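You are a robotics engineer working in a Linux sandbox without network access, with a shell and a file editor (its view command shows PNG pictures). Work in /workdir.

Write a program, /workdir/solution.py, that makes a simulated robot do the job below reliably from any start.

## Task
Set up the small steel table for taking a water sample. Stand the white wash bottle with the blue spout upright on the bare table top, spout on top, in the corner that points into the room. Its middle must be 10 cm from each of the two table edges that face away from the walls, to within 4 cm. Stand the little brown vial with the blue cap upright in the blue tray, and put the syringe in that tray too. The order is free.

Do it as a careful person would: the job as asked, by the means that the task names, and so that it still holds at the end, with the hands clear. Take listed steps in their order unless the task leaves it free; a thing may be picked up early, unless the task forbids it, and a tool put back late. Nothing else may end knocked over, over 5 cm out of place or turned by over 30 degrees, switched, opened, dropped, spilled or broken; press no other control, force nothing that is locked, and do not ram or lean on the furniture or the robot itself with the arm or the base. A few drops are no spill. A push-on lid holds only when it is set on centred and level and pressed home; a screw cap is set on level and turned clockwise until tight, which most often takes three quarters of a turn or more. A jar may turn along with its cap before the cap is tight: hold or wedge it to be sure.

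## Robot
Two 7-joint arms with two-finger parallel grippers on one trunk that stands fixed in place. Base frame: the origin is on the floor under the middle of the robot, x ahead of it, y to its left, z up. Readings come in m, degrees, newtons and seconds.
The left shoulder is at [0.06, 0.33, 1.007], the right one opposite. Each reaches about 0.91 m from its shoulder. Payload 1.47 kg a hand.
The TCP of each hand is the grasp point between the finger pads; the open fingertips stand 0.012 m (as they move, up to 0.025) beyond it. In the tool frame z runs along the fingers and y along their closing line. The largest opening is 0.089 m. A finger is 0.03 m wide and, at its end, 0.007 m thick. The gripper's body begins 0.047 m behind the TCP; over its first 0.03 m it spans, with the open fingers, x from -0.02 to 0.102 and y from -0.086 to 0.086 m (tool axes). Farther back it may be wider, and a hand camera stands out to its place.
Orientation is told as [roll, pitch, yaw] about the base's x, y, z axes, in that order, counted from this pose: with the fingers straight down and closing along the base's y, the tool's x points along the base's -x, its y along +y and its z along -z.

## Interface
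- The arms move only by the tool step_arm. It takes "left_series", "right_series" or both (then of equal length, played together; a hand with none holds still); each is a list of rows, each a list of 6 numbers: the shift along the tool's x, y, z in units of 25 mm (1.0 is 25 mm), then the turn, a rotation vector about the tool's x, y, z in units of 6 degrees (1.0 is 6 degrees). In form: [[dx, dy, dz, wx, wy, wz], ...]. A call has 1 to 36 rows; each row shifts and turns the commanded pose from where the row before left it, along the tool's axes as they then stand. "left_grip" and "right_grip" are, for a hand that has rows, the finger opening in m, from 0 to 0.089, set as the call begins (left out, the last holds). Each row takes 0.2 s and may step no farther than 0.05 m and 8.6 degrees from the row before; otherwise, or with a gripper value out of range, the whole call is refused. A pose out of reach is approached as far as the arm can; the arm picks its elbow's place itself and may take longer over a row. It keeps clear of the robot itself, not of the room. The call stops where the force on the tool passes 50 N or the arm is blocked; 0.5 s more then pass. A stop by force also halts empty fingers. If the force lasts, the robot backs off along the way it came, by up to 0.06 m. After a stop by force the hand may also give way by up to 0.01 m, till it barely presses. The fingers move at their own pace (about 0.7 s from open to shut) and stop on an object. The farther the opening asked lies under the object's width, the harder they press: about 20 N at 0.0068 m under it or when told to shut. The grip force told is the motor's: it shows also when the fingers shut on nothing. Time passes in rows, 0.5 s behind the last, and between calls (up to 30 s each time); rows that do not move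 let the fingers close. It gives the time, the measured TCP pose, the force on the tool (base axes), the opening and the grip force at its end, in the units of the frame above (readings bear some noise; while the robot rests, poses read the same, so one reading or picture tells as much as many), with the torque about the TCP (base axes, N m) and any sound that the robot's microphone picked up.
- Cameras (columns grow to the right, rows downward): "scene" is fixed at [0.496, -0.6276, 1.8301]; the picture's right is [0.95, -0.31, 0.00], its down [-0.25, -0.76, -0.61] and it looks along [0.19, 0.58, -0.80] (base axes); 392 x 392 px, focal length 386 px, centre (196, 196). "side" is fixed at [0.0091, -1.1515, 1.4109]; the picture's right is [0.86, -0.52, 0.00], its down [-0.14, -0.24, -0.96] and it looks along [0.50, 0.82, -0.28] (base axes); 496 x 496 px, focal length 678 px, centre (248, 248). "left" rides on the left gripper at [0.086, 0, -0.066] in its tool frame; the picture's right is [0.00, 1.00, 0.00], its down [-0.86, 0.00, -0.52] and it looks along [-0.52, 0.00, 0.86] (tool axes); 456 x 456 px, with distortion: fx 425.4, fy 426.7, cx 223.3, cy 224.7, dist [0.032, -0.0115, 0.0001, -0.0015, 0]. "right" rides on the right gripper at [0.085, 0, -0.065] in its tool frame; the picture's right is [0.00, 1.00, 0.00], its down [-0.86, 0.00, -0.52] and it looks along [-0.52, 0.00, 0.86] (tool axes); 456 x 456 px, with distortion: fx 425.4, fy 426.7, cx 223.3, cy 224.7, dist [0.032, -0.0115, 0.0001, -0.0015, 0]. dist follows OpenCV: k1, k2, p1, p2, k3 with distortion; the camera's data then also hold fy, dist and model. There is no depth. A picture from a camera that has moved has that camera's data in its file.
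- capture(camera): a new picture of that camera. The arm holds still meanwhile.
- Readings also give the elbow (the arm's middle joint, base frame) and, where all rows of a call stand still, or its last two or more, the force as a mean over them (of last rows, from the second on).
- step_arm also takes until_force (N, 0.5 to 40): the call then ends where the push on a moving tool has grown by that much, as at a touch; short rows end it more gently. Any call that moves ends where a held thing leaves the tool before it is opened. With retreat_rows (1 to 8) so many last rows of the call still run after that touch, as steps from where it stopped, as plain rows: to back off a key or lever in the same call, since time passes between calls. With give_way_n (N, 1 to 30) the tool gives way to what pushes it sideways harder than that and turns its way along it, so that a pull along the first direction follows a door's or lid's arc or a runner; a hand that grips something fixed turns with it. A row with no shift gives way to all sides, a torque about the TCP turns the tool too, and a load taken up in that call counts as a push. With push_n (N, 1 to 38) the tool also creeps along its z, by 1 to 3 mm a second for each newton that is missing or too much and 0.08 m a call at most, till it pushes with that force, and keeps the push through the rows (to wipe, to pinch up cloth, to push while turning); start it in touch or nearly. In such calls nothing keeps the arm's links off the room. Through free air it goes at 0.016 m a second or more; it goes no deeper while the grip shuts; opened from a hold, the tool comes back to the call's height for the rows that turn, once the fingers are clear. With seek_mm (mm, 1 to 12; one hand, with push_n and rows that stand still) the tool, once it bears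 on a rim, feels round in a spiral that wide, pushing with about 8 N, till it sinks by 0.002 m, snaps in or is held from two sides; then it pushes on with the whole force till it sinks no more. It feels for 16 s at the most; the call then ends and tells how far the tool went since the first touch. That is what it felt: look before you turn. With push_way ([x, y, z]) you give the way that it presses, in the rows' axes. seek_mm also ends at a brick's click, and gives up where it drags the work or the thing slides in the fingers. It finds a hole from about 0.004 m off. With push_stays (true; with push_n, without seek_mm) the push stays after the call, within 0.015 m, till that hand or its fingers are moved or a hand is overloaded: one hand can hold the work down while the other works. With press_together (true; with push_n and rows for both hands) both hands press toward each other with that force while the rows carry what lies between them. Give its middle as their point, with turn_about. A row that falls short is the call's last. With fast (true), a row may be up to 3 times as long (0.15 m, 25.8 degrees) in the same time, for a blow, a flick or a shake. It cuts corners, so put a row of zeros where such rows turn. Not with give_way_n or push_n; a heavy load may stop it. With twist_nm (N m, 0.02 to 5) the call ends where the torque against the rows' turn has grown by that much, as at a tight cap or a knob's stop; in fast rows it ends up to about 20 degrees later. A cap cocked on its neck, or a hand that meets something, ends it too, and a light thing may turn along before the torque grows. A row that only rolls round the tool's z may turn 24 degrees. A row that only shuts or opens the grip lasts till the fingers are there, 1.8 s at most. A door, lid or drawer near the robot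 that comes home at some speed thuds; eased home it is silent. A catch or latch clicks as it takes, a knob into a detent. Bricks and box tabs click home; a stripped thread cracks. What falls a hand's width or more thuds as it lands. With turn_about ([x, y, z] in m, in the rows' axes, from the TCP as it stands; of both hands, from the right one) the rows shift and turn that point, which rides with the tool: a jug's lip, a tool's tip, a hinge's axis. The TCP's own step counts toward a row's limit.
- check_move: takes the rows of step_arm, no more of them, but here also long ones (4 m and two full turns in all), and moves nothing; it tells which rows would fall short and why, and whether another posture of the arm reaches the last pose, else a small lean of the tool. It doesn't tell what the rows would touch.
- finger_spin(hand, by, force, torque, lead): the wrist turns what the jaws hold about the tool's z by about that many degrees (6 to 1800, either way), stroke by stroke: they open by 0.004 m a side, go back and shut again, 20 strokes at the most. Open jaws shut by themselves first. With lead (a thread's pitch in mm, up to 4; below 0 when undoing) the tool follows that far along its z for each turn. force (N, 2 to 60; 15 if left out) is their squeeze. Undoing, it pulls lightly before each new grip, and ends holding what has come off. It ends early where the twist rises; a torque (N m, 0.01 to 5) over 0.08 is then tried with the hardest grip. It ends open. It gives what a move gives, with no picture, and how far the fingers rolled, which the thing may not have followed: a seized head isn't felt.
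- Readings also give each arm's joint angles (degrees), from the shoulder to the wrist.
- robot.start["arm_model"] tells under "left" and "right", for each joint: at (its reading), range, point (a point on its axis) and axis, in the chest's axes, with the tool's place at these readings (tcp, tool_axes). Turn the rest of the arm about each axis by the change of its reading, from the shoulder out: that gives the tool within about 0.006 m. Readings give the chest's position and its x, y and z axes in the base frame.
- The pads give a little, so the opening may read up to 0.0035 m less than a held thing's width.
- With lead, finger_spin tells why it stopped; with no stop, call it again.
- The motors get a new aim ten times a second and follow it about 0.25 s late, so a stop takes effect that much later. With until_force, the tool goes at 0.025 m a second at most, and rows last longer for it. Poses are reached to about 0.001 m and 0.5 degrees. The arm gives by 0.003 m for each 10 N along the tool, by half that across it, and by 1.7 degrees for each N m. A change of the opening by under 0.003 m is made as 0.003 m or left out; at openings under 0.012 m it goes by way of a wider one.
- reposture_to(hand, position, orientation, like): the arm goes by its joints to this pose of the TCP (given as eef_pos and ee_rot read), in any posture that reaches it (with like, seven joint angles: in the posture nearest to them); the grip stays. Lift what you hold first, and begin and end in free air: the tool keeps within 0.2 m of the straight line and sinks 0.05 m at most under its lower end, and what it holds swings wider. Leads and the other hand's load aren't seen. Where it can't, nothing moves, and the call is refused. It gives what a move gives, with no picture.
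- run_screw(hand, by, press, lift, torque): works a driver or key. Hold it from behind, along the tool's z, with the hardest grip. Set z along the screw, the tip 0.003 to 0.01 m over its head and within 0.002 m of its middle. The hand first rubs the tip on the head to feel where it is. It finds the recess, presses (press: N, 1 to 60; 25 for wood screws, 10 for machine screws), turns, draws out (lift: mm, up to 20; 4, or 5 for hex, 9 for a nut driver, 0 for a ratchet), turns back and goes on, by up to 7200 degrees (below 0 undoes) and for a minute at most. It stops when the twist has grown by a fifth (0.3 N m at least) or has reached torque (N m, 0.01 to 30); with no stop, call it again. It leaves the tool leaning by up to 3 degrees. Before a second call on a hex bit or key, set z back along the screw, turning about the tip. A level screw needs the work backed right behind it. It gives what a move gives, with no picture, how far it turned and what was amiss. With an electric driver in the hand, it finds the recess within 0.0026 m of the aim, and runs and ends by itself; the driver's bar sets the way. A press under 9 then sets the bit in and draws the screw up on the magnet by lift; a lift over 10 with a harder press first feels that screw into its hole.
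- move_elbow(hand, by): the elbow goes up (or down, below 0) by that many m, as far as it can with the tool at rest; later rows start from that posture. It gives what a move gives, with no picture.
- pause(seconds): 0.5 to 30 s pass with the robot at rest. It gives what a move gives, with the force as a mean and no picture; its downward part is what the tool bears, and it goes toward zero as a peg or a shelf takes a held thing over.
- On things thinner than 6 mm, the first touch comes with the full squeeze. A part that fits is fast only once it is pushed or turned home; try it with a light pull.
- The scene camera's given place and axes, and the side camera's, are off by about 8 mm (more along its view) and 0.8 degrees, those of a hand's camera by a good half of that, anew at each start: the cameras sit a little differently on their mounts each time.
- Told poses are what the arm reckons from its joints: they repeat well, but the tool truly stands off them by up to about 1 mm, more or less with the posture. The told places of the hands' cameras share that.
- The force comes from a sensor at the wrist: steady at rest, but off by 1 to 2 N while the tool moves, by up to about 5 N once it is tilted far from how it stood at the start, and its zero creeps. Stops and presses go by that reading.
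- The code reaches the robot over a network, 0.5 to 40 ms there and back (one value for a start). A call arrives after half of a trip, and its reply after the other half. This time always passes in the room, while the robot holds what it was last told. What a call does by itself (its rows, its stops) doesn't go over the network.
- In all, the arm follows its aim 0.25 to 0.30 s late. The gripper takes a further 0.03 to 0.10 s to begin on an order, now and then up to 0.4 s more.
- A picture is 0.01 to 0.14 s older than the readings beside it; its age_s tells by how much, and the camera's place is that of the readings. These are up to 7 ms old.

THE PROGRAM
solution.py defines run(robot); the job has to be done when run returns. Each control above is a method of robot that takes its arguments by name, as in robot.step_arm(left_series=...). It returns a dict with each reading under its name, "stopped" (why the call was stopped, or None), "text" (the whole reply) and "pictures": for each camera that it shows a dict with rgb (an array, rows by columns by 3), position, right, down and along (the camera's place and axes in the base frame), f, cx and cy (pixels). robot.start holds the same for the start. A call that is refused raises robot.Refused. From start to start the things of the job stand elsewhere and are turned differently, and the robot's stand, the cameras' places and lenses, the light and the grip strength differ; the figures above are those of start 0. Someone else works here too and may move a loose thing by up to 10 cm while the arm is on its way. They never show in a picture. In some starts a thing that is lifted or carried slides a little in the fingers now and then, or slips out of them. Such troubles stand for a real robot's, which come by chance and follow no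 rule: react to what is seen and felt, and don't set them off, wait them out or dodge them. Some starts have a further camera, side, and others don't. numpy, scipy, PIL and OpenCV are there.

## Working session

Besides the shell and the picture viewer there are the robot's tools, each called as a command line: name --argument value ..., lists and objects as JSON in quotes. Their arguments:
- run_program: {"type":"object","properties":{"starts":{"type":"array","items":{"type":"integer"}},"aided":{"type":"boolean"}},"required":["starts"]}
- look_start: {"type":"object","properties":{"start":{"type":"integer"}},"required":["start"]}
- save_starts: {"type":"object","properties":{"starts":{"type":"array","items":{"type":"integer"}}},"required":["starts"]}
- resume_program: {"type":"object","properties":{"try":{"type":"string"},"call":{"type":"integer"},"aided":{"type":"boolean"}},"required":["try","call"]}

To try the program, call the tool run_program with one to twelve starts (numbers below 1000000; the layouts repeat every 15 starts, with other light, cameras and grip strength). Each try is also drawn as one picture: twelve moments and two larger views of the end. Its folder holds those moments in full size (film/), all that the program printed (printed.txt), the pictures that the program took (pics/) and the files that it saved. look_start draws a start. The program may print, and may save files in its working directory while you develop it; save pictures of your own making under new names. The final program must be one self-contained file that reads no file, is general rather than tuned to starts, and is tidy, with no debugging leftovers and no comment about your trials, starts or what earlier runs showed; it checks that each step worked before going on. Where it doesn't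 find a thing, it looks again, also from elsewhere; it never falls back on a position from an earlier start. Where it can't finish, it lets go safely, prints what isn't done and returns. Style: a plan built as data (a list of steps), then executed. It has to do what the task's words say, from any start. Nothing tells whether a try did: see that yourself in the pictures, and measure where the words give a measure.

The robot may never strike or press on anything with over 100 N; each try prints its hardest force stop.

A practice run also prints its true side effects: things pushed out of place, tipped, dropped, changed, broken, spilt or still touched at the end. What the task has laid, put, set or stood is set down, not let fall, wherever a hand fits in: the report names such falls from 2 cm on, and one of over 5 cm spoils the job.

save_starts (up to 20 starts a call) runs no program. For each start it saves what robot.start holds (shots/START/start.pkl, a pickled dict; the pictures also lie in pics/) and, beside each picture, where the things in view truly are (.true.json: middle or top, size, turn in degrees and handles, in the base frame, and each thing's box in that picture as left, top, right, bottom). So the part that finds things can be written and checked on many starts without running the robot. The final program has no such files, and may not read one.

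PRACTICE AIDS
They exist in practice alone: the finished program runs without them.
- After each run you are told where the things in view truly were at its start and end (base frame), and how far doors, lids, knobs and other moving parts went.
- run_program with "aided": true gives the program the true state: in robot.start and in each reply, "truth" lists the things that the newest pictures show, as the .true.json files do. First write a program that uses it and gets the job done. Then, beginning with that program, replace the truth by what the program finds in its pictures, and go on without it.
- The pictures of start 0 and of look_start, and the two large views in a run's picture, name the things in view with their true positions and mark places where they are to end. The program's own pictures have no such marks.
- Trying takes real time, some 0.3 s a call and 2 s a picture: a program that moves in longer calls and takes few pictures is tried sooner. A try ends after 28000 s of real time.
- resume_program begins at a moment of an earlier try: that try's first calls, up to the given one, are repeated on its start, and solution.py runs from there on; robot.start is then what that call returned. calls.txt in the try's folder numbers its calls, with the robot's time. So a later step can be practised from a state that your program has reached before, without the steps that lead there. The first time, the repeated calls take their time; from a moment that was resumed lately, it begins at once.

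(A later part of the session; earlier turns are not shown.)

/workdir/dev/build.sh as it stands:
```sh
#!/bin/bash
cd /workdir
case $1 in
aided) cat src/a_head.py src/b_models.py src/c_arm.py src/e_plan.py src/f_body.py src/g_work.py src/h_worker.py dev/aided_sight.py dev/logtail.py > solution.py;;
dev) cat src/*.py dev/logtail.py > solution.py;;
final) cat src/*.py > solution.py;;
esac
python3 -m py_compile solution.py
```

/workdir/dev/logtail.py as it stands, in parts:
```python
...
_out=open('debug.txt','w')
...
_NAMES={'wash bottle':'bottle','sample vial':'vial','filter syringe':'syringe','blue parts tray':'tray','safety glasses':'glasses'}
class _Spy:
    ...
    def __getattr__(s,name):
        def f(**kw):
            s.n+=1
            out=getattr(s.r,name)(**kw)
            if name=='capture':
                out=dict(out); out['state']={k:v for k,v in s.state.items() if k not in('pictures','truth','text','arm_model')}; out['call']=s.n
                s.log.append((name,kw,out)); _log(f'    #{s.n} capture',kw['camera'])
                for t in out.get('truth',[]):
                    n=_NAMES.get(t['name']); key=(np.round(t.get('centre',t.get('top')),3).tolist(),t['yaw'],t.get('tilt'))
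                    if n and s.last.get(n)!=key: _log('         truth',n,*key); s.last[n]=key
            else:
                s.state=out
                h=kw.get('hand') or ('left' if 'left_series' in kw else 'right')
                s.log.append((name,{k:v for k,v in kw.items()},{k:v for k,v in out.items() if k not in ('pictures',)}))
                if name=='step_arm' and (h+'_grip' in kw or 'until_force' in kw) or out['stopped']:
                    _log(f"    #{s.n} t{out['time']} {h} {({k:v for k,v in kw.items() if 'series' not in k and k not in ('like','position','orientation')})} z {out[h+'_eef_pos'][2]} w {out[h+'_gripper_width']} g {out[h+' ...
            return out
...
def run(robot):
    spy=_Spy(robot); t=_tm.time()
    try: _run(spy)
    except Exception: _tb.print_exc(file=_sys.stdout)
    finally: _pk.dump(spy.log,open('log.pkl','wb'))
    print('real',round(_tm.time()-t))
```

```bash
cd /workdir && cat src/e_plan.py
```

```text
# ------------------------------------------------------------------------------------------------
# Planning
# ------------------------------------------------------------------------------------------------

COMFORT = 0.025                             # more room than this earns nothing
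HOVERS = ((0.30, 0.0), (0.38, 0.0), (0.30, 0.07), (0.30, 0.14), (0.48, 0.0))     # the empty hand's height, and way aside
TUCK = np.array([0, -25, 0, 10, 0, 15, 0])  # of the joints, to pass higher and closer to the trunk
CARRY_HEIGHTS = (0.025, 0.06, 0.1, 0.12, 0.16, 0.26)        # of the foot of a carried thing
ELBOWS = (0.0, 40.0, -40.0, 75.0, -75.0)
LOOK_BACK = 0.07                            # the hand looks at a thing from this far before its grasp

# grasp: the tool's pose in the thing's frame; opening: of the fingers on the way in and out.
Hold = namedtuple("Hold", "hand name grasp width opening elbow")
Transfer = namedtuple("Transfer", "hold goal target cost")
# Spots on which a thing may be set down, what each costs, whether it is to stand there, or else which way it had best lie.
Target = namedtuple("Target", "spots costs upright bearing", defaults=[None])


def other_hand(hand):
    return HANDS[hand == "left"]


def crampedness(room):
    return 2.0 * np.clip(1 - room / COMFORT, 0, None) ** 2


def backed_off(tool, distance=LOOK_BACK):
    """The tool drawn back, half-way between straight up and along its fingers."""
    way = Z - tool[..., :3, 2]
    return shift(distance * way / length(way)[..., None]) @ tool


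def stays_clear(room):
    """Whether a move keeps its margins, or at least gets no closer than it begins."""
    return room.min() >= min(room[0] - 0.001, 0)


class Planner:
    """Finds moves that are in reach and clear of everything.

    A route is a list of legs; a leg is a row of tool poses, or of postures for a move by the joints.
    """

    def __init__(self, body, world):
        self.body, self.world = body, world
        self.attempts = []          # (hand, tool pose) of the grasps tried so far

    def room_to_other_arm(self, hand, centres, radii):
        other = other_hand(hand)
        links, link_radii = self.body.arms[other].link_balls(self.body.joints(other)[None])
        others = np.r_[links[0], apply(self.body.tool(other), [(0.02, 0, -0.04), (0.02, 0, -0.11), (0, 0, -0.2)])]
        gaps = cdist(centres.reshape(-1, 3), others) - np.r_[link_radii, 0.1, 0.1, 0.08] - 0.05
        return (gaps.min(1).reshape(centres.shape[:-1]) - radii).min(-1)

    def arm_room(self, hand, postures, solids):
        centres, radii = self.body.arms[hand].link_balls(postures)
        return np.minimum(clearance(centres, radii, solids), self.room_to_other_arm(hand, centres, radii))

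    def hand_room(self, hand, tools, opening, solids):
        balls = hand_balls(opening)
        centres = apply(tools, balls[:, :3])
        return np.minimum(clearance(centres, balls[:, 3], solids),
                          self.room_to_other_arm(hand, centres[..., ::5, :], balls[::5, 3]))

    def rehearse(self, hand, joints, route, opening, solids, hold=None):
        """The posture in which a route ends, or None if it is out of reach or touches anything."""
        arm = self.body.arms[hand]
        postures = np.array(joints)[None]
        for leg in route:
            more = leg if leg.ndim == 2 else arm.follow(postures[-1], leg)
            if more is None:
                return None
            postures = np.r_[postures, more]
        tools, surfaces = arm.frames(postures)[0], self.world.surfaces()
        rooms = [self.hand_room(hand, tools, opening, solids), self.hand_room(hand, tools, opening, surfaces) + 0.001,
                 self.arm_room(hand, postures, solids + surfaces)]
        if hold:
            rooms.append(room_around(hold.name, tools @ np.linalg.inv(hold.grasp), solids))
        return postures[-1] if all(map(stays_clear, rooms)) else None

    # The empty hand

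    def raised(self, hand, tool, height, aside):
        """The tool lifted to a height, moved aside from the back wall, and drawn in as far as the reach needs it."""
        arm = self.body.arms[hand]
        tool = shift(max(TABLE_HEIGHT + height - place(tool)[2], 0) * Z - aside * self.world.table[:3, 1]) @ tool
        inward = turn(Z, heading(arm.shoulder - place(tool)))[:3, 0]
        options = shift(np.arange(0, 0.4, 0.01)[:, None] * inward) @ tool
        return options[np.argmax(arm.stretch(options) < 0.632)]

    def rises(self, hand, tool, joints, opening, solids):
        """Clear ways up from a pose to above everything on the table, as (path, last posture)."""
        for height, aside in HOVERS:
            path = line(tool, self.raised(hand, tool, height, aside))
            posture = self.rehearse(hand, joints, [path], opening, solids)
            if posture is not None:
                yield path, posture

    def descents(self, hand, target, opening, solids, elbow):
        """Clear ways down to a pose from above everything on the table, as (first posture, path, last posture)."""
        for height, aside in HOVERS:
            above = self.raised(hand, target, height, aside)
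            (first,), (good,) = self.body.arms[hand].solve(above[None], elbow)
            if good and self.arm_room(hand, first[None], solids) > 0:
                last = self.rehearse(hand, first, [line(above, target)], opening, solids)
                if last is not None:
                    yield first, line(above, target), last

    def travel(self, hand, target, opening, solids, elbow=0.0):
        """A route up, across above everything on the table, and down to a pose; also its last posture."""
        arm, airspace = self.body.arms[hand], [AIRSPACE.at(self.world.table, 0.005)]
        for arrived, descent, end in self.descents(hand, target, opening, solids, elbow):
            for rise, risen in islice(self.rises(hand, self.body.tool(hand), self.body.joints(hand), opening, solids), 3):
                for stops in ([risen, arrived], [risen, (risen + arrived) / 2 + TUCK, arrived]):
                    across = [np.linspace(a, b, int(np.abs(b - a).max() / 2.5) + 2)[1:] for a, b in zip(stops, stops[1:])]
                    if (stays_clear(self.hand_room(hand, arm.frames(np.concatenate(across))[0], opening, airspace))
                            and self.rehearse(hand, risen, across, opening, solids) is not None):
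                        return [rise, *across, descent], end
        raise NoWay(f"the {hand} hand has no clear way")

    def best_travel(self, hand, targets, costs, solids):
        """The route for the open hand to the cheapest of the targets that can be reached, or None."""
        arm = self.body.arms[hand]
        near = arm.stretch(targets) < WRIST_REACH - 0.01
        if near.any():
            targets, costs = targets[near], costs[near]
            postures, good = arm.solve(targets)
            room = np.minimum(self.arm_room(hand, postures, solids), self.hand_room(hand, targets, WIDE_OPEN, solids))
            costs = np.where(good & (room > 0), costs + arm.awkwardness(postures) + crampedness(room / 2), np.inf)
            for i in np.argsort(costs)[:min(np.isfinite(costs).sum(), 10)]:
                with suppress(NoWay):
                    return self.travel(hand, targets[i], WIDE_OPEN, solids)[0]
        return None

    def rest_route(self, hand, solids):
        """A route to a pose high by the shoulder, away from the walls and from the other arm's work."""
        arm = self.body.arms[hand]
        bearing, out, up = grid(span(-90, 90, 10), (0.24, 0.3), (0.3, 0.38)).T
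        targets = shift(arm.shoulder) @ turn(Z, bearing) @ shift(np.c_[out, 0 * out, up]) @ tool_turn(0, 10)
        other = self.body.arms[other_hand(hand)].shoulder
        lanes = np.concatenate([np.linspace(other, spot, 12) for spot in apply(self.world.table, POSTS * 0.7)])
        aside = cdist(place(targets)[:, :2], lanes[:, :2]).min(1)
        free = clearance(place(targets)[:, None], 0.2, self.world.fixtures()) + 0.2
        costs = -6 * np.minimum(aside, 0.35) - 12 * np.minimum(free, 0.2) + 0.3 * (bearing / 90) ** 2
        return self.best_travel(hand, targets, costs, solids)

    def view_route(self, hand, spot, distance, slant, side, solids):
        """A route to look at a spot, if possible so slanted from straight above and so far from the side."""
        arm = self.body.arms[hand]
        swivel, tilt, far = grid(span(-45, 45, 15), span(21, 81, 10), distance * np.array([1, 1.15, 1.3, 1.6])).T
        tools = tool_turn(heading(spot - arm.shoulder) + swivel, tilt)
        targets = shift(spot) @ tools @ shift(-CAMERA_PLACE - far[:, None] * CAMERA_WAY)
        costs = ((tilt - 31 - slant) / 25) ** 2 + 3 * (far / distance - 1) + ((swivel - side) / 40) ** 2
        return self.best_travel(hand, targets, costs, solids)

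    # Taking and setting down

    def grasps(self, name):
        """Ways to take a thing, as (tool poses, width, opening, costs) for each of its grips."""
        shape, pose = SHAPES[name], self.world.things[name]
        ground = self.world.ground([middle(name, pose)])[0]
        if is_upright(pose):
            around, tilt = grid(np.arange(0, 360, 15), span(-30, 80, 10)).T
            grips, costs = shape.standing_grips, ((tilt - 35) / 60) ** 2
        else:
            roll, pitch, flip = grid(span(-24, 24, 8), span(-60, 60, 10), (0, 1)).T
            around = heading(-pose[2, :3]) + roll + 180 * flip
            tilt = (90 + pitch) * (1 - 2 * flip)
            grips, costs = shape.lying_grips, (pitch / 50) ** 2 + (roll / 14) ** 2
        for (rank, grip), (slack, tight) in product(enumerate(grips), ((0.03, 0.0), (0.018, 0.4))):
            opening = min(grip.width + slack, WIDE_OPEN)
            tools = pose @ shift(grip.along * Z) @ tool_turn(around, tilt) @ shift(-0.007 * Z)
            # The fingers are drawn back till they clear the ground; their pads must still pass the axis.
            balls = np.concatenate([finger_balls(opening), finger_balls(grip.width)])
            lowest = (apply(tools, balls[:, :3])[..., 2] - balls[:, 3]).min(1)
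            back = np.maximum(ground + 0.002 - lowest, 0) / np.maximum(-tools[:, 2, 2], 0.1)
            tools = tools @ shift(-back[:, None] * Z)
            sine, cosine = np.abs(np.sin(np.radians(tilt))), np.abs(np.cos(np.radians(tilt)))
            good = (fingertip(grip.width) - 0.007 - back) * sine + 0.012 * cosine > 0.003
            yield tools[good], grip.width, opening, costs[good] + 0.1 * rank + tight

    def appraise(self, hand, tools, opening, solids):
        """The costs of hand poses at a thing, endless where they can't be taken or left, and the elbows."""
        arm = self.body.arms[hand]
        costs, elbows = np.full(len(tools), np.inf), np.zeros(len(tools))
        both = np.stack([tools, backed_off(tools)])
        keep = np.flatnonzero((arm.stretch(both).max(0) < WRIST_REACH - 0.003) & (tools[:, 2, 2] < 0.05))
        if len(keep):
            room = self.hand_room(hand, both[:, keep], opening, solids).min(0)
            clear = (room > 0) & (self.hand_room(hand, tools[keep], opening, self.world.surfaces()) > 0)
            keep, room = keep[clear], room[clear]
        for elbow in ELBOWS:
            if not len(keep):
                break
            postures, good = arm.solve(tools[keep], elbow)
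            links = self.arm_room(hand, postures, solids + self.world.surfaces())
            cost = arm.awkwardness(postures) + crampedness(np.minimum(room, links)) + (elbow / 90) ** 2
            better = good & (links > 0) & (cost < np.minimum(costs[keep], 8))
            costs[keep[better]], elbows[keep[better]] = cost[better], elbow
            if elbow == 0:
                hemmed_in = good & (links < COMFORT)
                keep, room = keep[hemmed_in], room[hemmed_in]
        return costs, elbows

    def room_to_enter(self, hand, name, tools, opening):
        """The room between the open hand and the thing itself, on the way in to these grasps."""
        way_in = np.stack([backed_off(tools, back) for back in (0, 0.02, 0.045)])
        return self.hand_room(hand, way_in, opening, self.world.solids_of(name, 0.003)).min(0)

    def mistrust(self, hand, tools):
        """A cost for grasps like those that were tried at the same place before, and so must have gone wrong."""
        return sum(1.0 * (length(place(tools - tried)) < 0.03) * (tools[:, :3, 2] @ tried[:3, 2] > 0.95)
                   for used, tried in self.attempts if used == hand)

    def holds(self, name, hand):
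        """Workable holds on a thing, as (cost, hold), the cheapest first."""
        others, itself = self.world.obstacles(without=name), self.world.solids_of(name, 0.003)
        inverse = np.linalg.inv(self.world.things[name])
        found = []
        for tools, width, opening, costs in self.grasps(name):
            keep = self.room_to_enter(hand, name, tools, opening) > 0
            tools, costs = tools[keep], costs[keep]
            palm_room = clearance(apply(tools, HAND_BALLS[:, :3]), HAND_BALLS[:, 3], itself)
            more, elbows = self.appraise(hand, tools, opening, others)
            costs = costs + more + crampedness(2 * palm_room) + self.mistrust(hand, tools)
            found += [(cost, Hold(hand, name, inverse @ tool, width, opening, elbow))
                      for cost, tool, elbow in zip(costs, tools, elbows) if np.isfinite(cost)]
        return sorted(found, key=lambda entry: entry[0])

    def goals(self, hold, target):
        """Workable poses in which to set a held thing down, as (cost, pose), the cheapest first."""
        name, arm = hold.name, self.body.arms[hold.hand]
        solids = self.world.obstacles(without=name)
        index, yaw = grid(range(len(target.spots)), np.arange(0, 360, 15)).T
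        spots, costs = target.spots[index.astype(int)], target.costs[index.astype(int)]
        if target.bearing is not None:
            costs = costs + 4 * np.sin(np.radians(yaw - target.bearing)) ** 2
        if target.upright:
            poses = standing(spots, yaw)
        else:
            now = self.world.things[name]
            poses = lying(name, spots, yaw) @ turn(Z, -heading(-now[2, :3]))
        tools = poses @ hold.grasp
        # The likeliest poses, with room around them and the fingers pointing away, are examined closely.
        outward = turn(Z, heading(place(tools) - arm.shoulder))
        guess = costs + 8 * (tools[:, :3, 2] * outward[:, :3, 1]).sum(-1) ** 2
        guess += crampedness(clearance(spots[:, None] + 0.04 * Z, 0.05, solids) / 2)
        guess -= 0.3 * (tools[:, :3, 0] * outward[:, :3, 0]).sum(-1)
        keep = np.flatnonzero(arm.stretch(tools) < WRIST_REACH - 0.003)
        keep = keep[np.argsort(guess[keep])[:300]]
        room = room_around(name, poses[keep], solids)
        keep, room = keep[room > 0.004], room[room > 0.004]
        costs = costs[keep] + crampedness(room) + self.appraise(hold.hand, tools[keep], hold.opening, solids)[0]
        return [(costs[i], poses[keep[i]]) for i in np.argsort(costs) if np.isfinite(costs[i])]

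    def spare_goals(self, transfer):
        yield from (goal for _, goal in self.goals(transfer.hold, transfer.target)[:36:3])

    def lifted(self, hold, tools, height):
        """The tools raised or lowered till the foot of the held thing is at a height over the table."""
        balls = SHAPES[hold.name].balls
        foot = apply(tools @ np.linalg.inv(hold.grasp), balls[:, :3])[..., 2].min(-1)
        return shift((TABLE_HEIGHT + height - foot)[..., None] * Z) @ tools

    def keeps_over_table(self, name, poses):
        local = apply(np.linalg.inv(self.world.table), middle(name, poses))
        edge = (TABLE_HALF[:2] - np.abs(local[:, :2])).min(1)
        return edge.min() > min(edge[0], edge[-1], 0.06) - 0.005

    def crossings(self, hold, start, end):
        """Level paths on which the held thing and the hand pass everything, low and direct ones first."""
        solids = self.world.obstacles(without=hold.name)
        ends = np.stack([start, end]) @ np.linalg.inv(hold.grasp)
        across = turn(Z, heading(place(end) - place(start)))[:3, 1]
        detours = [(0.5, 0.0)] + [(part, side * out) for out in (0.05, 0.1, 0.16) for side in (1, -1)
                                  for part in (0.5, 0.2, 0.8)]
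        for wanted, height in product((0.01, 0.0), CARRY_HEIGHTS):
            first, last = self.lifted(hold, np.stack([start, end]), height)
            if place(last)[2] < place(end)[2] + 0.005:
                continue
            found = 0
            for part, out in detours:
                via = shift(out * across) @ blend(first, last, part)
                path = self.lifted(hold, np.concatenate([line(first, via), line(via, last)]), height)
                poses = path @ np.linalg.inv(hold.grasp)
                room = room_around(hold.name, poses, solids)
                if (self.keeps_over_table(hold.name, poses) and room.min() >= min(wanted, room[0], room[-1])
                        and stays_clear(self.hand_room(hold.hand, path, hold.width, solids))):
                    yield first, path
                    found += 1
                    if found == 2:
                        break

    def carry(self, hold, start, joints, goal):
        """A route that lifts the held thing, takes it across and lowers it where the hand can leave it; or None."""
        hand, solids, end = hold.hand, self.world.obstacles(without=hold.name), goal @ hold.grasp
        for first, path in islice(self.crossings(hold, start, end), 8):
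            route = [line(start, first), path, line(path[-1], end)]
            posture = self.rehearse(hand, joints, route, hold.width, solids, hold)
            if posture is not None:
                posture = self.rehearse(hand, posture, [line(end, backed_off(end))], hold.opening, solids)
                leaves = posture is not None and any(self.rises(hand, backed_off(end), posture, hold.opening, solids))
                return route if leaves else None
        return None

    def grasp_and_carry(self, hold, start, joints, goals):
        """From a pose before a thing: the first of the goals that it can be carried to, and the route."""
        grasp = self.world.things[hold.name] @ hold.grasp
        joints = self.rehearse(hold.hand, joints, [line(start, grasp)], hold.opening,
                               self.world.obstacles(without=hold.name))
        if joints is not None and self.room_to_enter(hold.hand, hold.name, grasp, hold.opening) > 0:
            for goal in goals:
                route = self.carry(hold, grasp, joints, goal)
                if route:
                    return goal, route
        raise NoWay(f"the {hold.name} can't be taken and carried like that")

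    def options(self, name, target):
        """Pairs of a hold and a goal that are each workable in themselves, as transfers."""
        for hand in HANDS:
            # Holds that differ only by a turn about a standing thing's axis share their goals.
            kinds = {}
            for cost, hold in self.holds(name, hand):
                lean = hold.grasp[2, :3] if target.upright else hold.grasp[:3, :3]
                kinds.setdefault((lean.round(2) + 0.0).tobytes(), []).append((cost, hold))
            for alike in list(kinds.values())[:40]:
                like = alike[0][1]
                goals = self.goals(like, target)
                for (cost, hold), (goal_cost, goal) in product(alike[:3], goals[:1] + goals[5:30:12]):
                    goal = goal @ turn(Z, heading(like.grasp[:3, 1]) - heading(hold.grasp[:3, 1]))
                    yield Transfer(hold, goal, target, cost + goal_cost)

    def transfer(self, name, target, most_cost=np.inf):
        """The best way to take a thing and set it down on the target that passes its rehearsal, or None."""
        options = sorted((one for one in self.options(name, target) if one.cost < most_cost), key=lambda one: one.cost)
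        hopeless, rehearsals = [], 0
        for option in options:
            hold = option.hold
            if any(hold is other for other in hopeless):
                continue
            before, joints = backed_off(self.world.things[name] @ hold.grasp), None
            with suppress(NoWay):
                _, joints = self.travel(hold.hand, before, hold.opening, self.world.obstacles(), hold.elbow)
                self.grasp_and_carry(hold, before, joints, [option.goal])
                return option
            if joints is None or rehearsals > 12:
                hopeless.append(hold)
            rehearsals += 1
            if rehearsals > 60:
                break
        return None
```

```bash
cd /workdir && cat src/f_body.py src/g_work.py src/h_worker.py
```

```text
# ------------------------------------------------------------------------------------------------
# Driving the robot
# ------------------------------------------------------------------------------------------------

ROW_SHIFT, ROW_TURN, MOST_ROWS = 0.025, 6.0, 36


class Body:
    """The robot's controls and its latest readings."""

    def __init__(self, robot):
        self.robot = robot
        self.readings = robot.start
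        self.arms = {hand: Arm(hand, robot.start) for hand in HANDS}

    def tool(self, hand):
        pose = shift(self.readings[f"{hand}_eef_pos"])
        attitude = Rotation.from_euler("xyz", self.readings[f"{hand}_ee_rot"], degrees=True)
        pose[:3, :3] = attitude.as_matrix() * [-1, 1, -1]
        return pose

    def joints(self, hand):
        return np.array(self.readings[f"{hand}_joint angles"], float)

    def opening(self, hand):
        return self.readings[f"{hand}_gripper_width"]

    def call(self, control, **arguments):
        try:
            self.readings = getattr(self.robot, control)(**arguments)
        except self.robot.Refused as refusal:
            raise Setback(f"a move was refused: {refusal}") from refusal

    def step(self, hand, rows, **options):
        """Runs rows, and tells why they were stopped, if they were."""
        self.call("step_arm", **{f"{hand}_series": np.round(rows, 5).tolist()}, **options)
        return self.readings["stopped"]

    def grip(self, hand, opening):
        self.step(hand, np.zeros((1, 6)), **{f"{hand}_grip": float(opening)})

    def follow(self, hand, path, pace=0.04, **options):
        """Moves along a path, by at most the pace (m) a row. Tells why it was stopped, if it was."""
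        corners = np.concatenate([self.tool(hand)[None], path])
        effort = [max(length(place(b) - place(a)) / pace, length(turn_between(a, b)) / min(200 * pace + 2, 8), 1e-6)
                  for a, b in zip(corners, corners[1:])]
        done = np.r_[0, np.cumsum(effort)]
        speeds = np.ones(int(np.ceil(done[-1])) + (2 if done[-1] > 3 else 0))
        if done[-1] > 3:
            speeds[[0, -1]], speeds[[1, -2]] = 1 / 3, 2 / 3
        marks = np.interp(np.cumsum(speeds) / speeds.sum() * done[-1], done, np.arange(len(done)))
        poses = [blend(corners[i], corners[i + 1], mark - i) for mark in marks for i in [min(int(mark), len(path) - 1)]]
        for batch in np.array_split(poses, -(-len(poses) // MOST_ROWS)):
            starts = np.concatenate([self.tool(hand)[None], batch[:-1]])
            rows = [np.r_[place(np.linalg.inv(a) @ b) / ROW_SHIFT, turn_between(a, b) / ROW_TURN]
                    for a, b in zip(starts, batch)]
            stopped = self.step(hand, rows, **options)
            if stopped:
                return stopped
        return None

    def swing(self, hand, postures):
        """Moves by the joints, in pieces short enough to keep to the rehearsed way."""
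        pieces = int(np.ceil((np.abs(postures[-1] - self.joints(hand)) / [45, 45, 45, 45, 60, 60, 120]).max()))
        for piece in np.array_split(postures, np.clip(pieces, 1, len(postures))):
            tool = self.arms[hand].frames(piece[-1:])[0][0]
            attitude = Rotation.from_matrix(tool[:3, :3] * [-1, 1, -1]).as_euler("xyz", degrees=True)
            self.call("reposture_to", hand=hand, position=place(tool).tolist(), orientation=attitude.tolist(),
                      like=piece[-1].tolist())
            if self.readings["stopped"]:
                break
        return self.readings["stopped"]

    def move(self, hand, route, pace=0.04, **options):
        """Follows a route and makes sure that the hand got to the end of each leg."""
        for leg in route:
            if leg.ndim == 2:
                end = self.arms[hand].frames(leg[-1:])[0][0]
                stopped = np.abs(leg[-1] - self.joints(hand)).max() > 1 and self.swing(hand, leg)
            else:
                end = leg[-1]
                stopped = not self.is_at(hand, end, 0.0015, 0.7) and self.follow(hand, leg, pace, **options)
            if stopped or not self.is_at(hand, end, 0.008, 3.0):
                raise Setback(f"the {hand} hand didn't get there: {stopped or 'it fell short'}")

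    def is_at(self, hand, pose, within, within_turn):
        tool = self.tool(hand)
        return length(place(tool) - place(pose)) < within and length(turn_between(tool, pose)) < within_turn

    def picture(self, camera):
        return self.robot.capture(camera=camera)["pictures"][camera]


# ------------------------------------------------------------------------------------------------
# Choosing what to do next
# ------------------------------------------------------------------------------------------------

Step = namedtuple("Step", "name where upright undone")

EASY, BEARABLE = 2.5, 5.0                               # costs of a transfer
STAGING_PLACES = grid((-0.12, 0.1), (-0.15, 0.0), [0])  # in the open, on the robot's side of the table


def target_of(world, step):
    if step.where == "tray":
        spots = apply(world.things["tray"], grid(span(-0.12, 0.12, 0.02), span(-0.07, 0.07, 0.0175), [TRAY_FLOOR]))
        return Target(spots, np.zeros(len(spots)), step.upright)
    offsets = grid((-0.015, 0, 0.015), (-0.015, 0, 0.015), [0])
    return Target(apply(world.table, BOTTLE_SPOT + offsets), 60 * length(offsets), step.upright)


def target_near(planner, spot, upright):
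    """Spots near a given one and out of the bottle's way. What lies there is to point at an arm's shoulder."""
    world = planner.world
    shoulder = min((arm.shoulder for arm in planner.body.arms.values()), key=lambda at: length(at - spot))
    spots = apply(world.table, grid(span(-0.28, 0.28, 0.035), span(-0.21, 0.21, 0.035), [0]))
    spots = spots[world.in_tray(spots, 0.02) if world.in_tray([spot])[0] else ~world.in_tray(spots, -0.02)]
    spots[:, 2] = world.ground(spots)
    in_the_way = length(spots - apply(world.table, [BOTTLE_SPOT])) < 0.11
    return Target(spots, 6 * length(spots - spot) + 1.0 * in_the_way, upright, None if upright else heading(spot - shoulder))


def is_done(world, step):
    pose = world.things.get(step.name)
    if pose is None or (step.upright and not is_upright(pose)):
        return False
    if step.where == "tray":
        return world.in_tray(ends(step.name, pose)).all()
    return np.abs(place(np.linalg.inv(world.table) @ pose) - BOTTLE_SPOT)[:2].max() < 0.025


def by_way_of_table(planner, step, most_cost):
    """A transfer to a free spot, from which the thing can be taken on to its place, or at least be stood up."""
    world, name = planner.world, step.name
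    now = world.things[name]
    here = middle(name, now)
    places = sorted(apply(world.table, STAGING_PLACES), key=lambda spot: length(spot - here))
    stances = [step.upright]
    if step.upright and not is_upright(now):
        places, stances = [here] + places, [True, False]
    best = None
    for upright, spot in product(stances, places):
        first = planner.transfer(name, target_near(planner, spot, upright))
        if first:
            world.things[name] = first.goal
            target = target_of(world, step) if upright == step.upright else target_near(planner, spot, True)
            second = planner.transfer(name, target, most_cost)
            world.things[name] = now
            if second:
                best, most_cost = first, second.cost
                if second.cost < EASY:
                    break
    return best


def easiest_transfer(planner, steps):
    """The first step's transfer that is easy now, else the least hard one, else one by way of the table."""
    options = []
    for step in steps:
        transfer = planner.transfer(step.name, target_of(planner.world, step))
        if transfer and transfer.cost < EASY:
            return transfer
        if transfer:
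            options.append(transfer)
    best = min(options, key=lambda transfer: transfer.cost, default=None)
    if best and best.cost < BEARABLE:
        return best
    detours = (by_way_of_table(planner, step, BEARABLE if best else np.inf) for step in steps)
    return next(filter(None, detours), best)


def next_transfer(planner, steps):
    """What to do now, or None. Things that share a place go in the plan's order if they can: the first needs more room."""
    behind = [step for i, step in enumerate(steps) if step.where in [earlier.where for earlier in steps[:i]]]
    return easiest_transfer(planner, [step for step in steps if step not in behind]) or easiest_transfer(planner, behind)


# ------------------------------------------------------------------------------------------------
# Doing the job
# ------------------------------------------------------------------------------------------------

PLAN = [Step("syringe", "tray", False, "the syringe isn't in the tray"),
        Step("vial", "tray", True, "the vial doesn't stand in the tray"),
        Step("bottle", "corner", True, "the wash bottle doesn't stand in the free corner")]

# A spot on the table to look at: from how far, how slanted from straight above, and from how far aside.
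Lookout = namedtuple("Lookout", "x y distance slant side")
SURVEY = [Lookout(x, y, 0.48, slant, 0) for x in (-0.17, 0.17) for y, slant in ((-0.12, 0), (0.14, 0), (0.02, 25))]
SECOND_SURVEY = [Lookout(x, y, 0.42, 10, side) for x, side in ((-0.22, -30), (0.0, 30), (0.22, 30)) for y in (-0.17, 0.19)]

MOST_ROUNDS = 14
CARRY_PACE = 0.015          # m a row
SLIDE_ALLOWANCE = 0.025     # how far a thing may have slid down in the fingers


class Worker:
    """Carries the plan out, step by step, and checks each one."""

    def __init__(self, robot):
        self.body, self.world = Body(robot), World()
        self.planner, self.sight = Planner(self.body, self.world), Sight(self.body, self.world)
        self.resting = set()
        self.slipped = set()        # things that left the fingers by themselves, and are to be set down anew

    # Looking around

    def find_table(self):
        """A first fix on the table. If the first pictures don't give it, the hands turn their cameras."""
        pictures = self.body.robot.start["pictures"]
        views = [View(picture) for camera, picture in pictures.items() if camera != "side"]
        for _ in range(4):
            if self.sight.find_table(views):
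                return
            for hand, roll in zip(HANDS, (-40, 40)):
                tool = self.body.tool(hand)
                self.body.follow(hand, line(tool, tool @ turn(Z, roll)), until_force=8.0)
            views += [View(self.body.picture(camera)) for camera in pictures]
        raise NoWay("the table wasn't found")

    def keep_out(self):
        """What the hands avoid while it isn't sure where the things are."""
        return self.world.obstacles() + [AIRSPACE.at(self.world.table, 0.0)]

    def rest(self, *hands):
        """Takes hands out of the way, and opens them."""
        for hand in hands:
            if hand not in self.resting:
                route = self.planner.rest_route(hand, self.world.obstacles())
                if route:
                    self.body.move(hand, route)
                    self.body.grip(hand, WIDE_OPEN)
                    self.resting.add(hand)

    def look_from(self, lookouts):
        """Views from the lookouts, each by the nearest hand that gets there."""
        views = []
        for lookout in lookouts:
            spot = apply(self.world.table, [(lookout.x, lookout.y, 0)])[0]
            for hand in sorted(HANDS, key=lambda hand: length(self.body.arms[hand].shoulder - spot)):
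                self.rest(other_hand(hand))
                route = self.planner.view_route(hand, spot, *lookout[2:], self.keep_out())
                if route:
                    self.resting.discard(hand)
                    self.body.move(hand, route)
                    views.append(self.sight.view(hand))
                    break
        return views

    def survey(self):
        """Finds all the things anew. What stays in doubt is looked for again from elsewhere, then given up."""
        self.rest(*HANDS)
        views = self.look_from(SURVEY)
        self.sight.calibrate(views)
        fits = {name: self.sight.find(name, views) for name in SHAPES}
        for name in SHAPES:
            if PLAUSIBLE <= fits[name] < SURE:
                x, y, _ = apply(np.linalg.inv(self.world.table), [middle(name, self.world.things[name])])[0]
                views += self.look_from([Lookout(x, y, 0.38, 20, side) for side in (-30, 30)])
                fits[name] = self.sight.find(name, views)
        if min(fits.values()) < PLAUSIBLE:
            views += self.look_from(SECOND_SURVEY)
            for name in SHAPES:
                if fits[name] < PLAUSIBLE and self.sight.find(name, views) < PLAUSIBLE:
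                    self.world.things.pop(name, None)
        self.rest(*HANDS)

    # Moving a thing

    def look_at(self, transfer, leeway):
        """Checks on the thing that is to be taken, and adapts the transfer if it is turned otherwise than thought."""
        hold, things = transfer.hold, self.world.things
        before, view = things[hold.name], self.sight.view(hold.hand)
        self.sight.check(hold.name, view, leeway)
        self.sight.check_others(hold.name, view)
        spin = turn(Z, heading((np.linalg.inv(before) @ things[hold.name])[:3, 0]))
        return transfer._replace(hold=hold._replace(grasp=spin.T @ hold.grasp), goal=transfer.goal @ spin)

    def approach(self, transfer):
        """Brings the open hand before the thing, looking on the way."""
        hold = transfer.hold
        before = backed_off(self.world.things[hold.name] @ hold.grasp)
        route, _ = self.planner.travel(hold.hand, before, hold.opening, self.world.obstacles(), hold.elbow)
        self.resting.discard(hold.hand)
        self.body.grip(hold.hand, hold.opening)
        self.body.move(hold.hand, route[:-1])
        for descent in np.array_split(route[-1], -(-len(route[-1]) // 9)):
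            transfer = self.look_at(transfer, 0.015)
            self.body.move(hold.hand, [descent], 0.03)
        return self.look_at(transfer, 0.012)

    def take(self, transfer):
        """Closes the fingers on the thing. Gives its goal, and the route to it."""
        body, hold = self.body, transfer.hold
        hand, name = hold.hand, hold.name
        grasp = self.world.things[name] @ hold.grasp
        body.move(hand, [line(body.tool(hand), backed_off(grasp, 0.055))], 0.02)
        goals = chain([transfer.goal], self.planner.spare_goals(transfer))
        goal, route = self.planner.grasp_and_carry(hold, body.tool(hand), body.joints(hand), goals)
        body.move(hand, [line(body.tool(hand), grasp)], 0.005, until_force=6.0)
        self.sight.check(name, self.sight.view(hand), 0.012)
        body.grip(hand, 0.0)
        if not self.has(hold):
            raise Setback(f"the fingers didn't close on the {name}")
        return goal, route

    def has(self, hold):
        return abs(self.body.opening(hold.hand) - hold.width + 0.001) < 0.004

    def feel_down(self, hand, end):
        """Lowers the hand till what it holds touches; tells how far above the expected pose that was."""
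        for _ in range(2):
            self.body.follow(hand, line(self.body.tool(hand), shift(-0.008 * Z) @ end), 0.0015, until_force=3.0)
            early = place(self.body.tool(hand) - end)[2]
            if early < 0.004:
                break
        return early

    def set_down(self, hold, end):
        tool = self.body.tool(hold.hand)
        if place(tool - end)[2] > SLIDE_ALLOWANCE + 0.005:
            self.body.move(hold.hand, [line(tool, shift(SLIDE_ALLOWANCE * Z) @ end)], 0.005, until_force=6.0)
        if self.feel_down(hold.hand, end) > SLIDE_ALLOWANCE - 0.002 or not self.has(hold):
            raise Setback(f"the {hold.name} didn't come down as it should")

    def deliver(self, hold, route):
        """Carries the thing and sets it down. If that fails, it is put back, or lowered to where it hangs."""
        body, hand = self.body, hold.hand
        start = body.tool(hand)
        try:
            for leg in route[:2]:
                body.move(hand, [leg], CARRY_PACE)
                if not self.has(hold):
                    raise Setback(f"the {hold.name} slipped out")
            self.sight.check_others(hold.name, self.sight.view(hand))
            self.set_down(hold, route[2][-1])
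        except Setback:
            self.slipped.add(hold.name)
            if self.has(hold):
                way = np.concatenate([route[0][-1:], *route[1:]])
                with suppress(Setback):
                    body.move(hand, [way[np.argmin(length(place(way - body.tool(hand))))::-1]], CARRY_PACE)
            if body.opening(hand) > 0.004:
                self.feel_down(hand, shift(place(start - body.tool(hand)) * Z) @ body.tool(hand))
            raise
        self.slipped.discard(hold.name)

    def let_go(self, hold):
        tool = self.body.tool(hold.hand)
        self.body.grip(hold.hand, hold.opening)
        self.body.move(hold.hand, [line(tool, backed_off(tool))], 0.015)

    def move_thing(self, transfer):
        name, hand = transfer.hold.name, transfer.hold.hand
        transfer = self.approach(transfer)
        try:
            goal, route = self.take(transfer)
            self.deliver(transfer.hold, route)
            self.world.things[name] = goal
        finally:
            self.let_go(transfer.hold)
        self.sight.check(name, self.sight.view(hand), 0.025)
        self.rest(hand)

    # The whole job

    def open_steps(self, plan):
        """The steps that are left and whose things have been found."""
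        things = self.world.things
        return [step for step in plan if (step.name in self.slipped or not is_done(self.world, step))
                and step.name in things and (step.where != "tray" or "tray" in things)]

    def work(self, plan):
        """Does the steps one by one. After a setback, and when all seems done, the whole table is looked over."""
        self.find_table()
        surveyed = trusted = False
        for _ in range(MOST_ROUNDS):
            try:
                if not trusted:
                    self.survey()
                    surveyed = trusted = True
                transfer = next_transfer(self.planner, self.open_steps(plan))
                if transfer is None and surveyed:
                    return
                surveyed, trusted = False, False
                if transfer:
                    attempt = transfer.hold.hand, self.world.things[transfer.hold.name] @ transfer.hold.grasp
                    self.planner.attempts.append(attempt)
                    self.move_thing(transfer)
                    trusted = True
            except (Setback, NoWay) as trouble:
                print(f"Trying anew: {trouble}.")
        self.rest(*HANDS)


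def run(robot):
    worker = Worker(robot)
    try:
        worker.work(PLAN)
    except (Setback, NoWay) as trouble:
        print(f"Stopped: {trouble}.")
    left = [step.undone for step in PLAN if not is_done(worker.world, step)]
    print("Not done: " + "; ".join(left) + "." if left else "The table is set up.")
```

```bash
cd /workdir && python3 - <<'E'
p='dev/logtail.py'; s=open(p).read()
s=s.replace("""n=_NAMES.get(t['name']); key=(np.round(t.get('centre',t.get('top')),3).tolist(),t['yaw'],t.get('tilt'))
                    if n and""","""n=_NAMES.get(t['name'])
                    if not n: continue
                    key=(np.round(t.get('centre',t.get('top')),3).tolist(),t.get('yaw'),t.get('tilt'))
                    if n and""")
s=s.replace("except Exception: _tb.print_exc(file=_sys.stdout)","except Exception as e: _tb.print_exc(file=_out); _out.flush(); print('CRASH',repr(e)[:150])")
open(p,'w').write(s)
E
dev/build.sh dev
```

```text
(no output)
```

run_program --starts '[105,110]' --aided true

```text
start 105: the program ran to its end; ended at 299 s after 168 calls; force stops 0; side effects: none; picture: runs/010_start105/film.png
truly, at the start (base frame, m): sample vial middle [0.616, -0.151, 0.88], turned 45.0 degrees; blue parts tray top [0.816, -0.033, 0.854], turned 48.0 degrees; filter syringe middle [0.575, 0.06, 0.861], turned 74.0 degrees; wash bottle middle [0.645, -0.225, 0.965], turned -37.0 degrees; service table top [0.785, -0.064, 0.85], turned 135.0 degrees; water polisher flush button middle [0.433, 0.391, 1.06], slid to -0.0 (shut 0.0, open 0.003); water polisher power switch middle [0.346, 0.473, 1.06], turned to 90.0 degrees (shut 0.0, open 90.0); water polisher feed valve middle [0.341, 0.44, 0.951], turned to 90.0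 degrees (shut 0.0, open 90.0)
truly, at the end (base frame, m): sample vial middle [0.768, -0.037, 0.884], turned -1.0 degrees; blue parts tray top [0.816, -0.033, 0.854], turned 48.0 degrees; filter syringe middle [0.79, -0.088, 0.865], turned 15.0 degrees; wash bottle middle [0.485, -0.017, 0.965], turned -36.0 degrees; service table top [0.785, -0.064, 0.85], turned 135.0 degrees; water polisher flush button middle [0.433, 0.391, 1.06], slid to -0.0 (shut 0.0, open 0.003); water polisher power switch middle [0.346, 0.473, 1.06], turned to 90.0 degrees (shut 0.0, open 90.0); water polisher feed valve middle [0.341, 0.44, 0.951], turned to 90.0 degrees (shut 0.0, open 90.0)
truly, parts that move: water polisher flush button slides from 0 (shut) to 3 (open) mm: -0 at the start, -0 to -0 on the way, -0 at the end; water polisher power switch turns from 0 (shut) to 90 (open) degrees: 90 at the start, 90 to 90 on the way, 90 at the end; water polisher feed valve turns from 0 (shut) to 90 (open) degrees: 90 at the start, 90 to 90 on the way, 90 at the end
sr vl Trying anew: the tray isn't where it was.
bl vl The table is set up.
real 501

start 110: the program ran to its end; ended at 247 s after 120 calls; force stops 0; side effects: syringe was dropped, not set down; filter syringe was let fall 9 cm into its place; picture: runs/010_start110/film.png
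truly, at the start (base frame, m): sample vial middle [0.606, 0.054, 0.88], turned -56.0 degrees; blue parts tray top [0.846, 0.151, 0.854], turned 58.0 degrees; filter syringe middle [0.672, 0.291, 0.861], turned -63.0 degrees; wash bottle middle [0.839, -0.339, 0.965], turned -106.0 degrees; service table top [0.785, 0.007, 0.85], turned 135.0 degrees; water polisher flush button middle [0.433, 0.462, 1.06], slid to -0.0 (shut 0.0, open 0.003); water polisher power switch middle [0.346, 0.544, 1.06], turned to 90.0 degrees (shut 0.0, open 90.0); water polisher feed valve middle [0.341, 0.51, 0.951], turned to 90.0 degrees (shut 0.0, open 90.0)
truly, at the end (base frame, m): 
truly, parts that move: water polisher flush button slides from 0 (shut) to 3 (open) mm: -0 at the start, -0 to -0 on the way, -0 at the end; water polisher power switch turns from 0 (shut) to 90 (open) degrees: 90 at the start, 90 to 90 on the way, 90 at the end; water polisher feed valve turns from 0 (shut) to 90 (open) degrees: 90 at the start, 90 to 90 on the way, 90 at the end
sl Trying anew: the left hand didn't get there: it fell short.
br Not done: the syringe isn't in the tray; the vial doesn't stand in the tray.
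real 647
```

```bash
cd /workdir && cat runs/010_start105/debug.txt | cut -c1-200
```

```text
SURVEY
    #3 t5.7 left {'left_grip': 0.089} z 1.307 w 0.0888 g 0.0 F [-0.2, 0.1, -0.1]  
    #6 t10.7 right {'right_grip': 0.089} z 1.3069 w 0.0888 g 0.1 F [-0.1, -0.1, -0.4]  
    #8 capture right
         truth vial [0.616, -0.151, 0.88] 45.0 0
         truth tray [0.816, -0.033, 0.854] 48.0 None
         truth syringe [0.575, 0.06, 0.861] 74.0 0
         truth bottle [0.645, -0.225, 0.965] -37.0 0
    #11 t17.6 right {'right_grip': 0.089} z 1.3068 w 0.0888 g 0.0 F [-0.1, -0.2, -0.5]  
    #14 capture left
    #16 capture left
    #19 t26.3 left {'left_grip': 0.089} z 1.3072 w 0.0888 g 0.2 F [-0.2, 0.0, 0.1]  
    #22 capture right
    #24 capture right
         truth glasses [0.964, -0.231, 0.872] 135.0 0
    #26 capture right
  table [ 0.7865 -0.0628  0.85  ] -44.95 6 views [-4.8 -1.  -0.2] [ 3.   0.8 -3.8]
      find tray 6v 0.80 [ 0.818 -0.033  0.85 ] up 47
      find bottle 6v 0.69 [ 0.643 -0.224  0.965] up -158
      find glasses 6v 0.82 [ 0.965 -0.231  0.85 ] up -45
      find syringe 6v 0.71 [0.576 0.061 0.861] lying 74
      find vial 6v 0.73 [ 0.617 -0.15   0.88 ] up 0
    #29 t63.6 right {'right_grip': 0.089} z 1.307 w 0.0888 g 0.1 F [0.2, -0.1, -0.4]  
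TRANSFER syringe right cost 0.9 tilt 21 op 0.046 el 0.0 to [ 0.79  -0.089  0.865]
    #30 t69.5 right {'right_grip': 0.046} z 1.307 w 0.0464 g 0.0 F [0.0, -0.1, -0.5]  
    #33 capture right
      find syringe 1v 0.80 [0.576 0.061 0.861] lying 75
    #35 capture right
      find syringe 1v 0.73 [0.576 0.06  0.861] lying 74
    #37 capture right
      find syringe 1v 0.68 [0.576 0.06  0.861] lying 75
    #39 t82.8 right {'until_force': 6.0} z 0.8814 w 0.0464 g 0.1 F [-0.2, -0.5, -0.5]  
    #40 capture right
      find syringe 1v 0.72 [0.576 0.06  0.861] lying 74
    #41 t84.1 right {'right_grip': 0.0} z 0.8815 w 0.016 g 21.1 F [-0.1, -0.6, -0.3]  
    #44 capture right
         truth syringe [0.79, -0.089, 0.958] 15.0 0
    #45 t94.9 right {'until_force': 6.0} z 0.9104 w 0.0156 g 21.4 F [-0.1, -0.3, -0.7]  
    #46 t99.9 right {'until_force': 3.0} z 0.8853 w 0.0156 g 21.0 F [-0.3, -0.3, -0.6] stopped in row 22 (right hand): the force on the tool changed by as much as was asked; the 
   touch -0.1 mm
    #47 t101.1 right {'right_grip': 0.046} z 0.8853 w 0.0456 g 0.1 F [-0.1, -0.2, -0.7]  
    #49 capture right
         truth syringe [0.79, -0.088, 0.865] 15.0 0
      find syringe 1v 0.69 [ 0.79  -0.088  0.865] lying 15
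    #53 t109.6 right {'right_grip': 0.089} z 1.3072 w 0.0884 g 0.0 F [0.0, -0.1, -0.5]  
TRANSFER vial left cost 2.1 tilt 30 op 0.057 el 0.0 to [ 0.765 -0.039  0.884]
    #54 t113.0 left {'left_grip': 0.056999999999999995} z 1.3071 w 0.0568 g 0.1 F [0.1, -0.2, 0.0]  
    #57 capture left
      find vial 1v 0.74 [ 0.616 -0.151  0.88 ] up 0
    #59 capture left
      find vial 1v 0.79 [ 0.616 -0.151  0.88 ] up 0
    #61 capture left
      find vial 1v 0.78 [ 0.616 -0.15   0.88 ] up 0
    #63 t125.2 left {'until_force': 6.0} z 0.9019 w 0.0568 g 0.1 F [-0.2, 0.0, 0.1]  
    #64 capture left
      find vial 1v 0.60 [ 0.617 -0.151  0.88 ] up 0
    #65 t126.5 left {'left_grip': 0.0} z 0.902 w 0.0264 g 20.9 F [-0.2, -0.1, 0.2]  
    #68 capture left
         truth vial [0.766, -0.04, 0.977] 30.0 0
    #70 t141.7 left {'until_force': 3.0} z 0.9651 w 0.0264 g 21.2 F [-0.1, 0.0, -0.3]  
    #71 t147.0 left {'until_force': 3.0} z 0.9278 w 0.0264 g 20.9 F [0.2, 0.0, -0.1]  
    #72 t151.9 left {'until_force': 3.0} z 0.9019 w 0.0264 g 20.4 F [-0.1, 0.1, 0.6] stopped in row 22 (left hand): the force on the tool changed by as much as was asked; the  
   touch -0.1 mm
    #73 t152.8 left {'left_grip': 0.056999999999999995} z 0.9018 w 0.0572 g 0.1 F [-0.2, 0.1, 0.1]  
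  !! move_thing the tray isn't where it was
SURVEY
    #78 t161.1 left {'left_grip': 0.089} z 1.3071 w 0.0888 g 0.0 F [0.0, -0.1, -0.1]  
    #80 capture right
         truth vial [0.618, -0.151, 0.88] 45.0 0
    #82 t165.7 right {'right_grip': 0.089} z 1.3074 w 0.0884 g 0.1 F [-0.2, 0.0, -0.3]  
    #85 capture left
    #87 capture left
    #90 t174.6 left {'left_grip': 0.089} z 1.3071 w 0.0888 g 0.0 F [-0.1, 0.0, 0.0]  
    #93 capture right
    #95 capture right
    #97 capture right
  table [ 0.7869 -0.0619  0.85  ] -44.97 6 views [-4.6 -1.1 -0. ] [ 2.7  0.7 -3.7]
      find tray 6v 0.81 [ 0.822 -0.03   0.85 ] up 48
      find bottle 6v 0.76 [ 0.644 -0.223  0.965] up -30
      find glasses 6v 0.79 [ 0.965 -0.23   0.85 ] up -45
      find syringe 6v 0.68 [ 0.792 -0.085  0.865] lying 14
      find vial 6v 0.72 [ 0.619 -0.149  0.88 ] up 0
    #100 t187.3 right {'right_grip': 0.089} z 1.307 w 0.0884 g 0.1 F [-0.2, -0.1, -0.2]  
TRANSFER bottle left cost 0.4 tilt 40 op 0.076 el 0.0 to [ 0.483 -0.013  0.965]
    #101 t192.7 left {'left_grip': 0.076} z 1.307 w 0.076 g 0.1 F [-0.1, -0.1, 0.0]  
    #104 capture left
      find bottle 1v 0.87 [ 0.642 -0.222  0.965] up -39
    #106 capture left
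      find bottle 1v 0.86 [ 0.642 -0.221  0.965] up -39
    #108 t201.5 left {'until_force': 6.0} z 1.0262 w 0.076 g 0.1 F [0.2, 0.1, -0.3]  
    #109 capture left
      find bottle 1v 0.80 [ 0.641 -0.223  0.965] up -37
    #110 t203.4 left {'left_grip': 0.0} z 1.0269 w 0.0452 g 20.8 F [-0.6, -0.2, 1.6]  
    #113 capture left
         truth bottle [0.486, -0.016, 1.064] -36.0 1
    #114 t214.5 left {'until_force': 6.0} z 1.0514 w 0.0452 g 21.1 F [-0.2, -0.1, -4.1]  
    #115 t219.4 left {'until_force': 3.0} z 1.0268 w 0.0452 g 20.5 F [0.0, -0.2, -2.7] stopped in row 22 (left hand): the force on the tool changed by as much as was asked; the  
   touch 0.4 mm
    #116 t220.6 left {'left_grip': 0.076} z 1.0269 w 0.076 g 0.2 F [-0.2, 0.1, 0.3]  
    #118 capture left
         truth bottle [0.485, -0.017, 0.965] -36.0 0
      find bottle 1v 0.87 [ 0.48  -0.015  0.965] up -36
    #122 t227.8 left {'left_grip': 0.089} z 1.3066 w 0.0888 g 0.1 F [-0.1, 0.1, -0.2]  
TRANSFER vial left cost 0.7 tilt 30 op 0.057 el -40.0 to [ 0.769 -0.037  0.884]
    #123 t231.7 left {'left_grip': 0.056999999999999995} z 1.3066 w 0.0568 g 0.0 F [-0.3, 0.1, 0.1]  
    #126 capture left
      find vial 1v 0.78 [ 0.621 -0.149  0.88 ] up 0
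    #128 capture left
      find vial 1v 0.81 [ 0.619 -0.15   0.88 ] up 0
    #130 capture left
      find vial 1v 0.73 [ 0.618 -0.15   0.88 ] up 0
    #132 t244.3 left {'until_force': 6.0} z 0.9009 w 0.0568 g 0.0 F [0.1, -0.2, 0.0]  
    #133 capture left
      find vial 1v 0.58 [ 0.618 -0.15   0.88 ] up 0
    #134 t246.1 left {'left_grip': 0.0} z 0.9013 w 0.0264 g 20.4 F [-0.2, -0.1, -0.1]  
    #137 capture left
         truth vial [0.77, -0.036, 0.979] 0.0 0
    #138 t256.3 left {'until_force': 6.0} z 0.9303 w 0.0264 g 21.2 F [0.1, 0.2, -0.2]  
    #139 t261.1 left {'until_force': 3.0} z 0.9056 w 0.0264 g 20.9 F [-0.1, -0.1, 0.8] stopped in row 22 (left hand): the force on the tool changed by as much as was asked; the  
   touch 0.5 mm
    #140 t262.3 left {'left_grip': 0.056999999999999995} z 0.9056 w 0.0572 g 0.1 F [-0.2, 0.0, -0.1]  
    #142 capture left
         truth vial [0.768, -0.037, 0.884] -1.0 0
      find vial 1v 0.58 [ 0.767 -0.037  0.884] up -45
    #146 t271.4 left {'left_grip': 0.089} z 1.3067 w 0.0888 g 0.1 F [0.3, -0.2, 0.3]  
SURVEY
    #148 capture right
    #150 t276.0 right {'right_grip': 0.089} z 1.3072 w 0.0884 g 0.1 F [-0.1, 0.0, 0.0]  
    #153 capture left
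    #155 capture left
    #158 t284.9 left {'left_grip': 0.089} z 1.3066 w 0.0888 g 0.1 F [0.0, -0.3, 0.0]  
    #161 capture right
    #163 capture right
    #165 capture right
  table [ 0.7863 -0.0623  0.85  ] -44.92 6 views [-4.9 -1.   0.1] [ 3.   1.  -3.9]
      find tray 6v 0.80 [ 0.816 -0.032  0.85 ] up 48
      find bottle 6v 0.79 [ 0.481 -0.015  0.965] up -38
      find glasses 6v 0.79 [ 0.965 -0.23   0.85 ] up -45
      find syringe 6v 0.69 [ 0.792 -0.085  0.865] lying 14
      find vial 6v 0.56 [ 0.768 -0.036  0.884] up -45
    #168 t298.8 right {'right_grip': 0.089} z 1.3069 w 0.0884 g 0.1 F [-0.1, -0.2, -0.1]  
```

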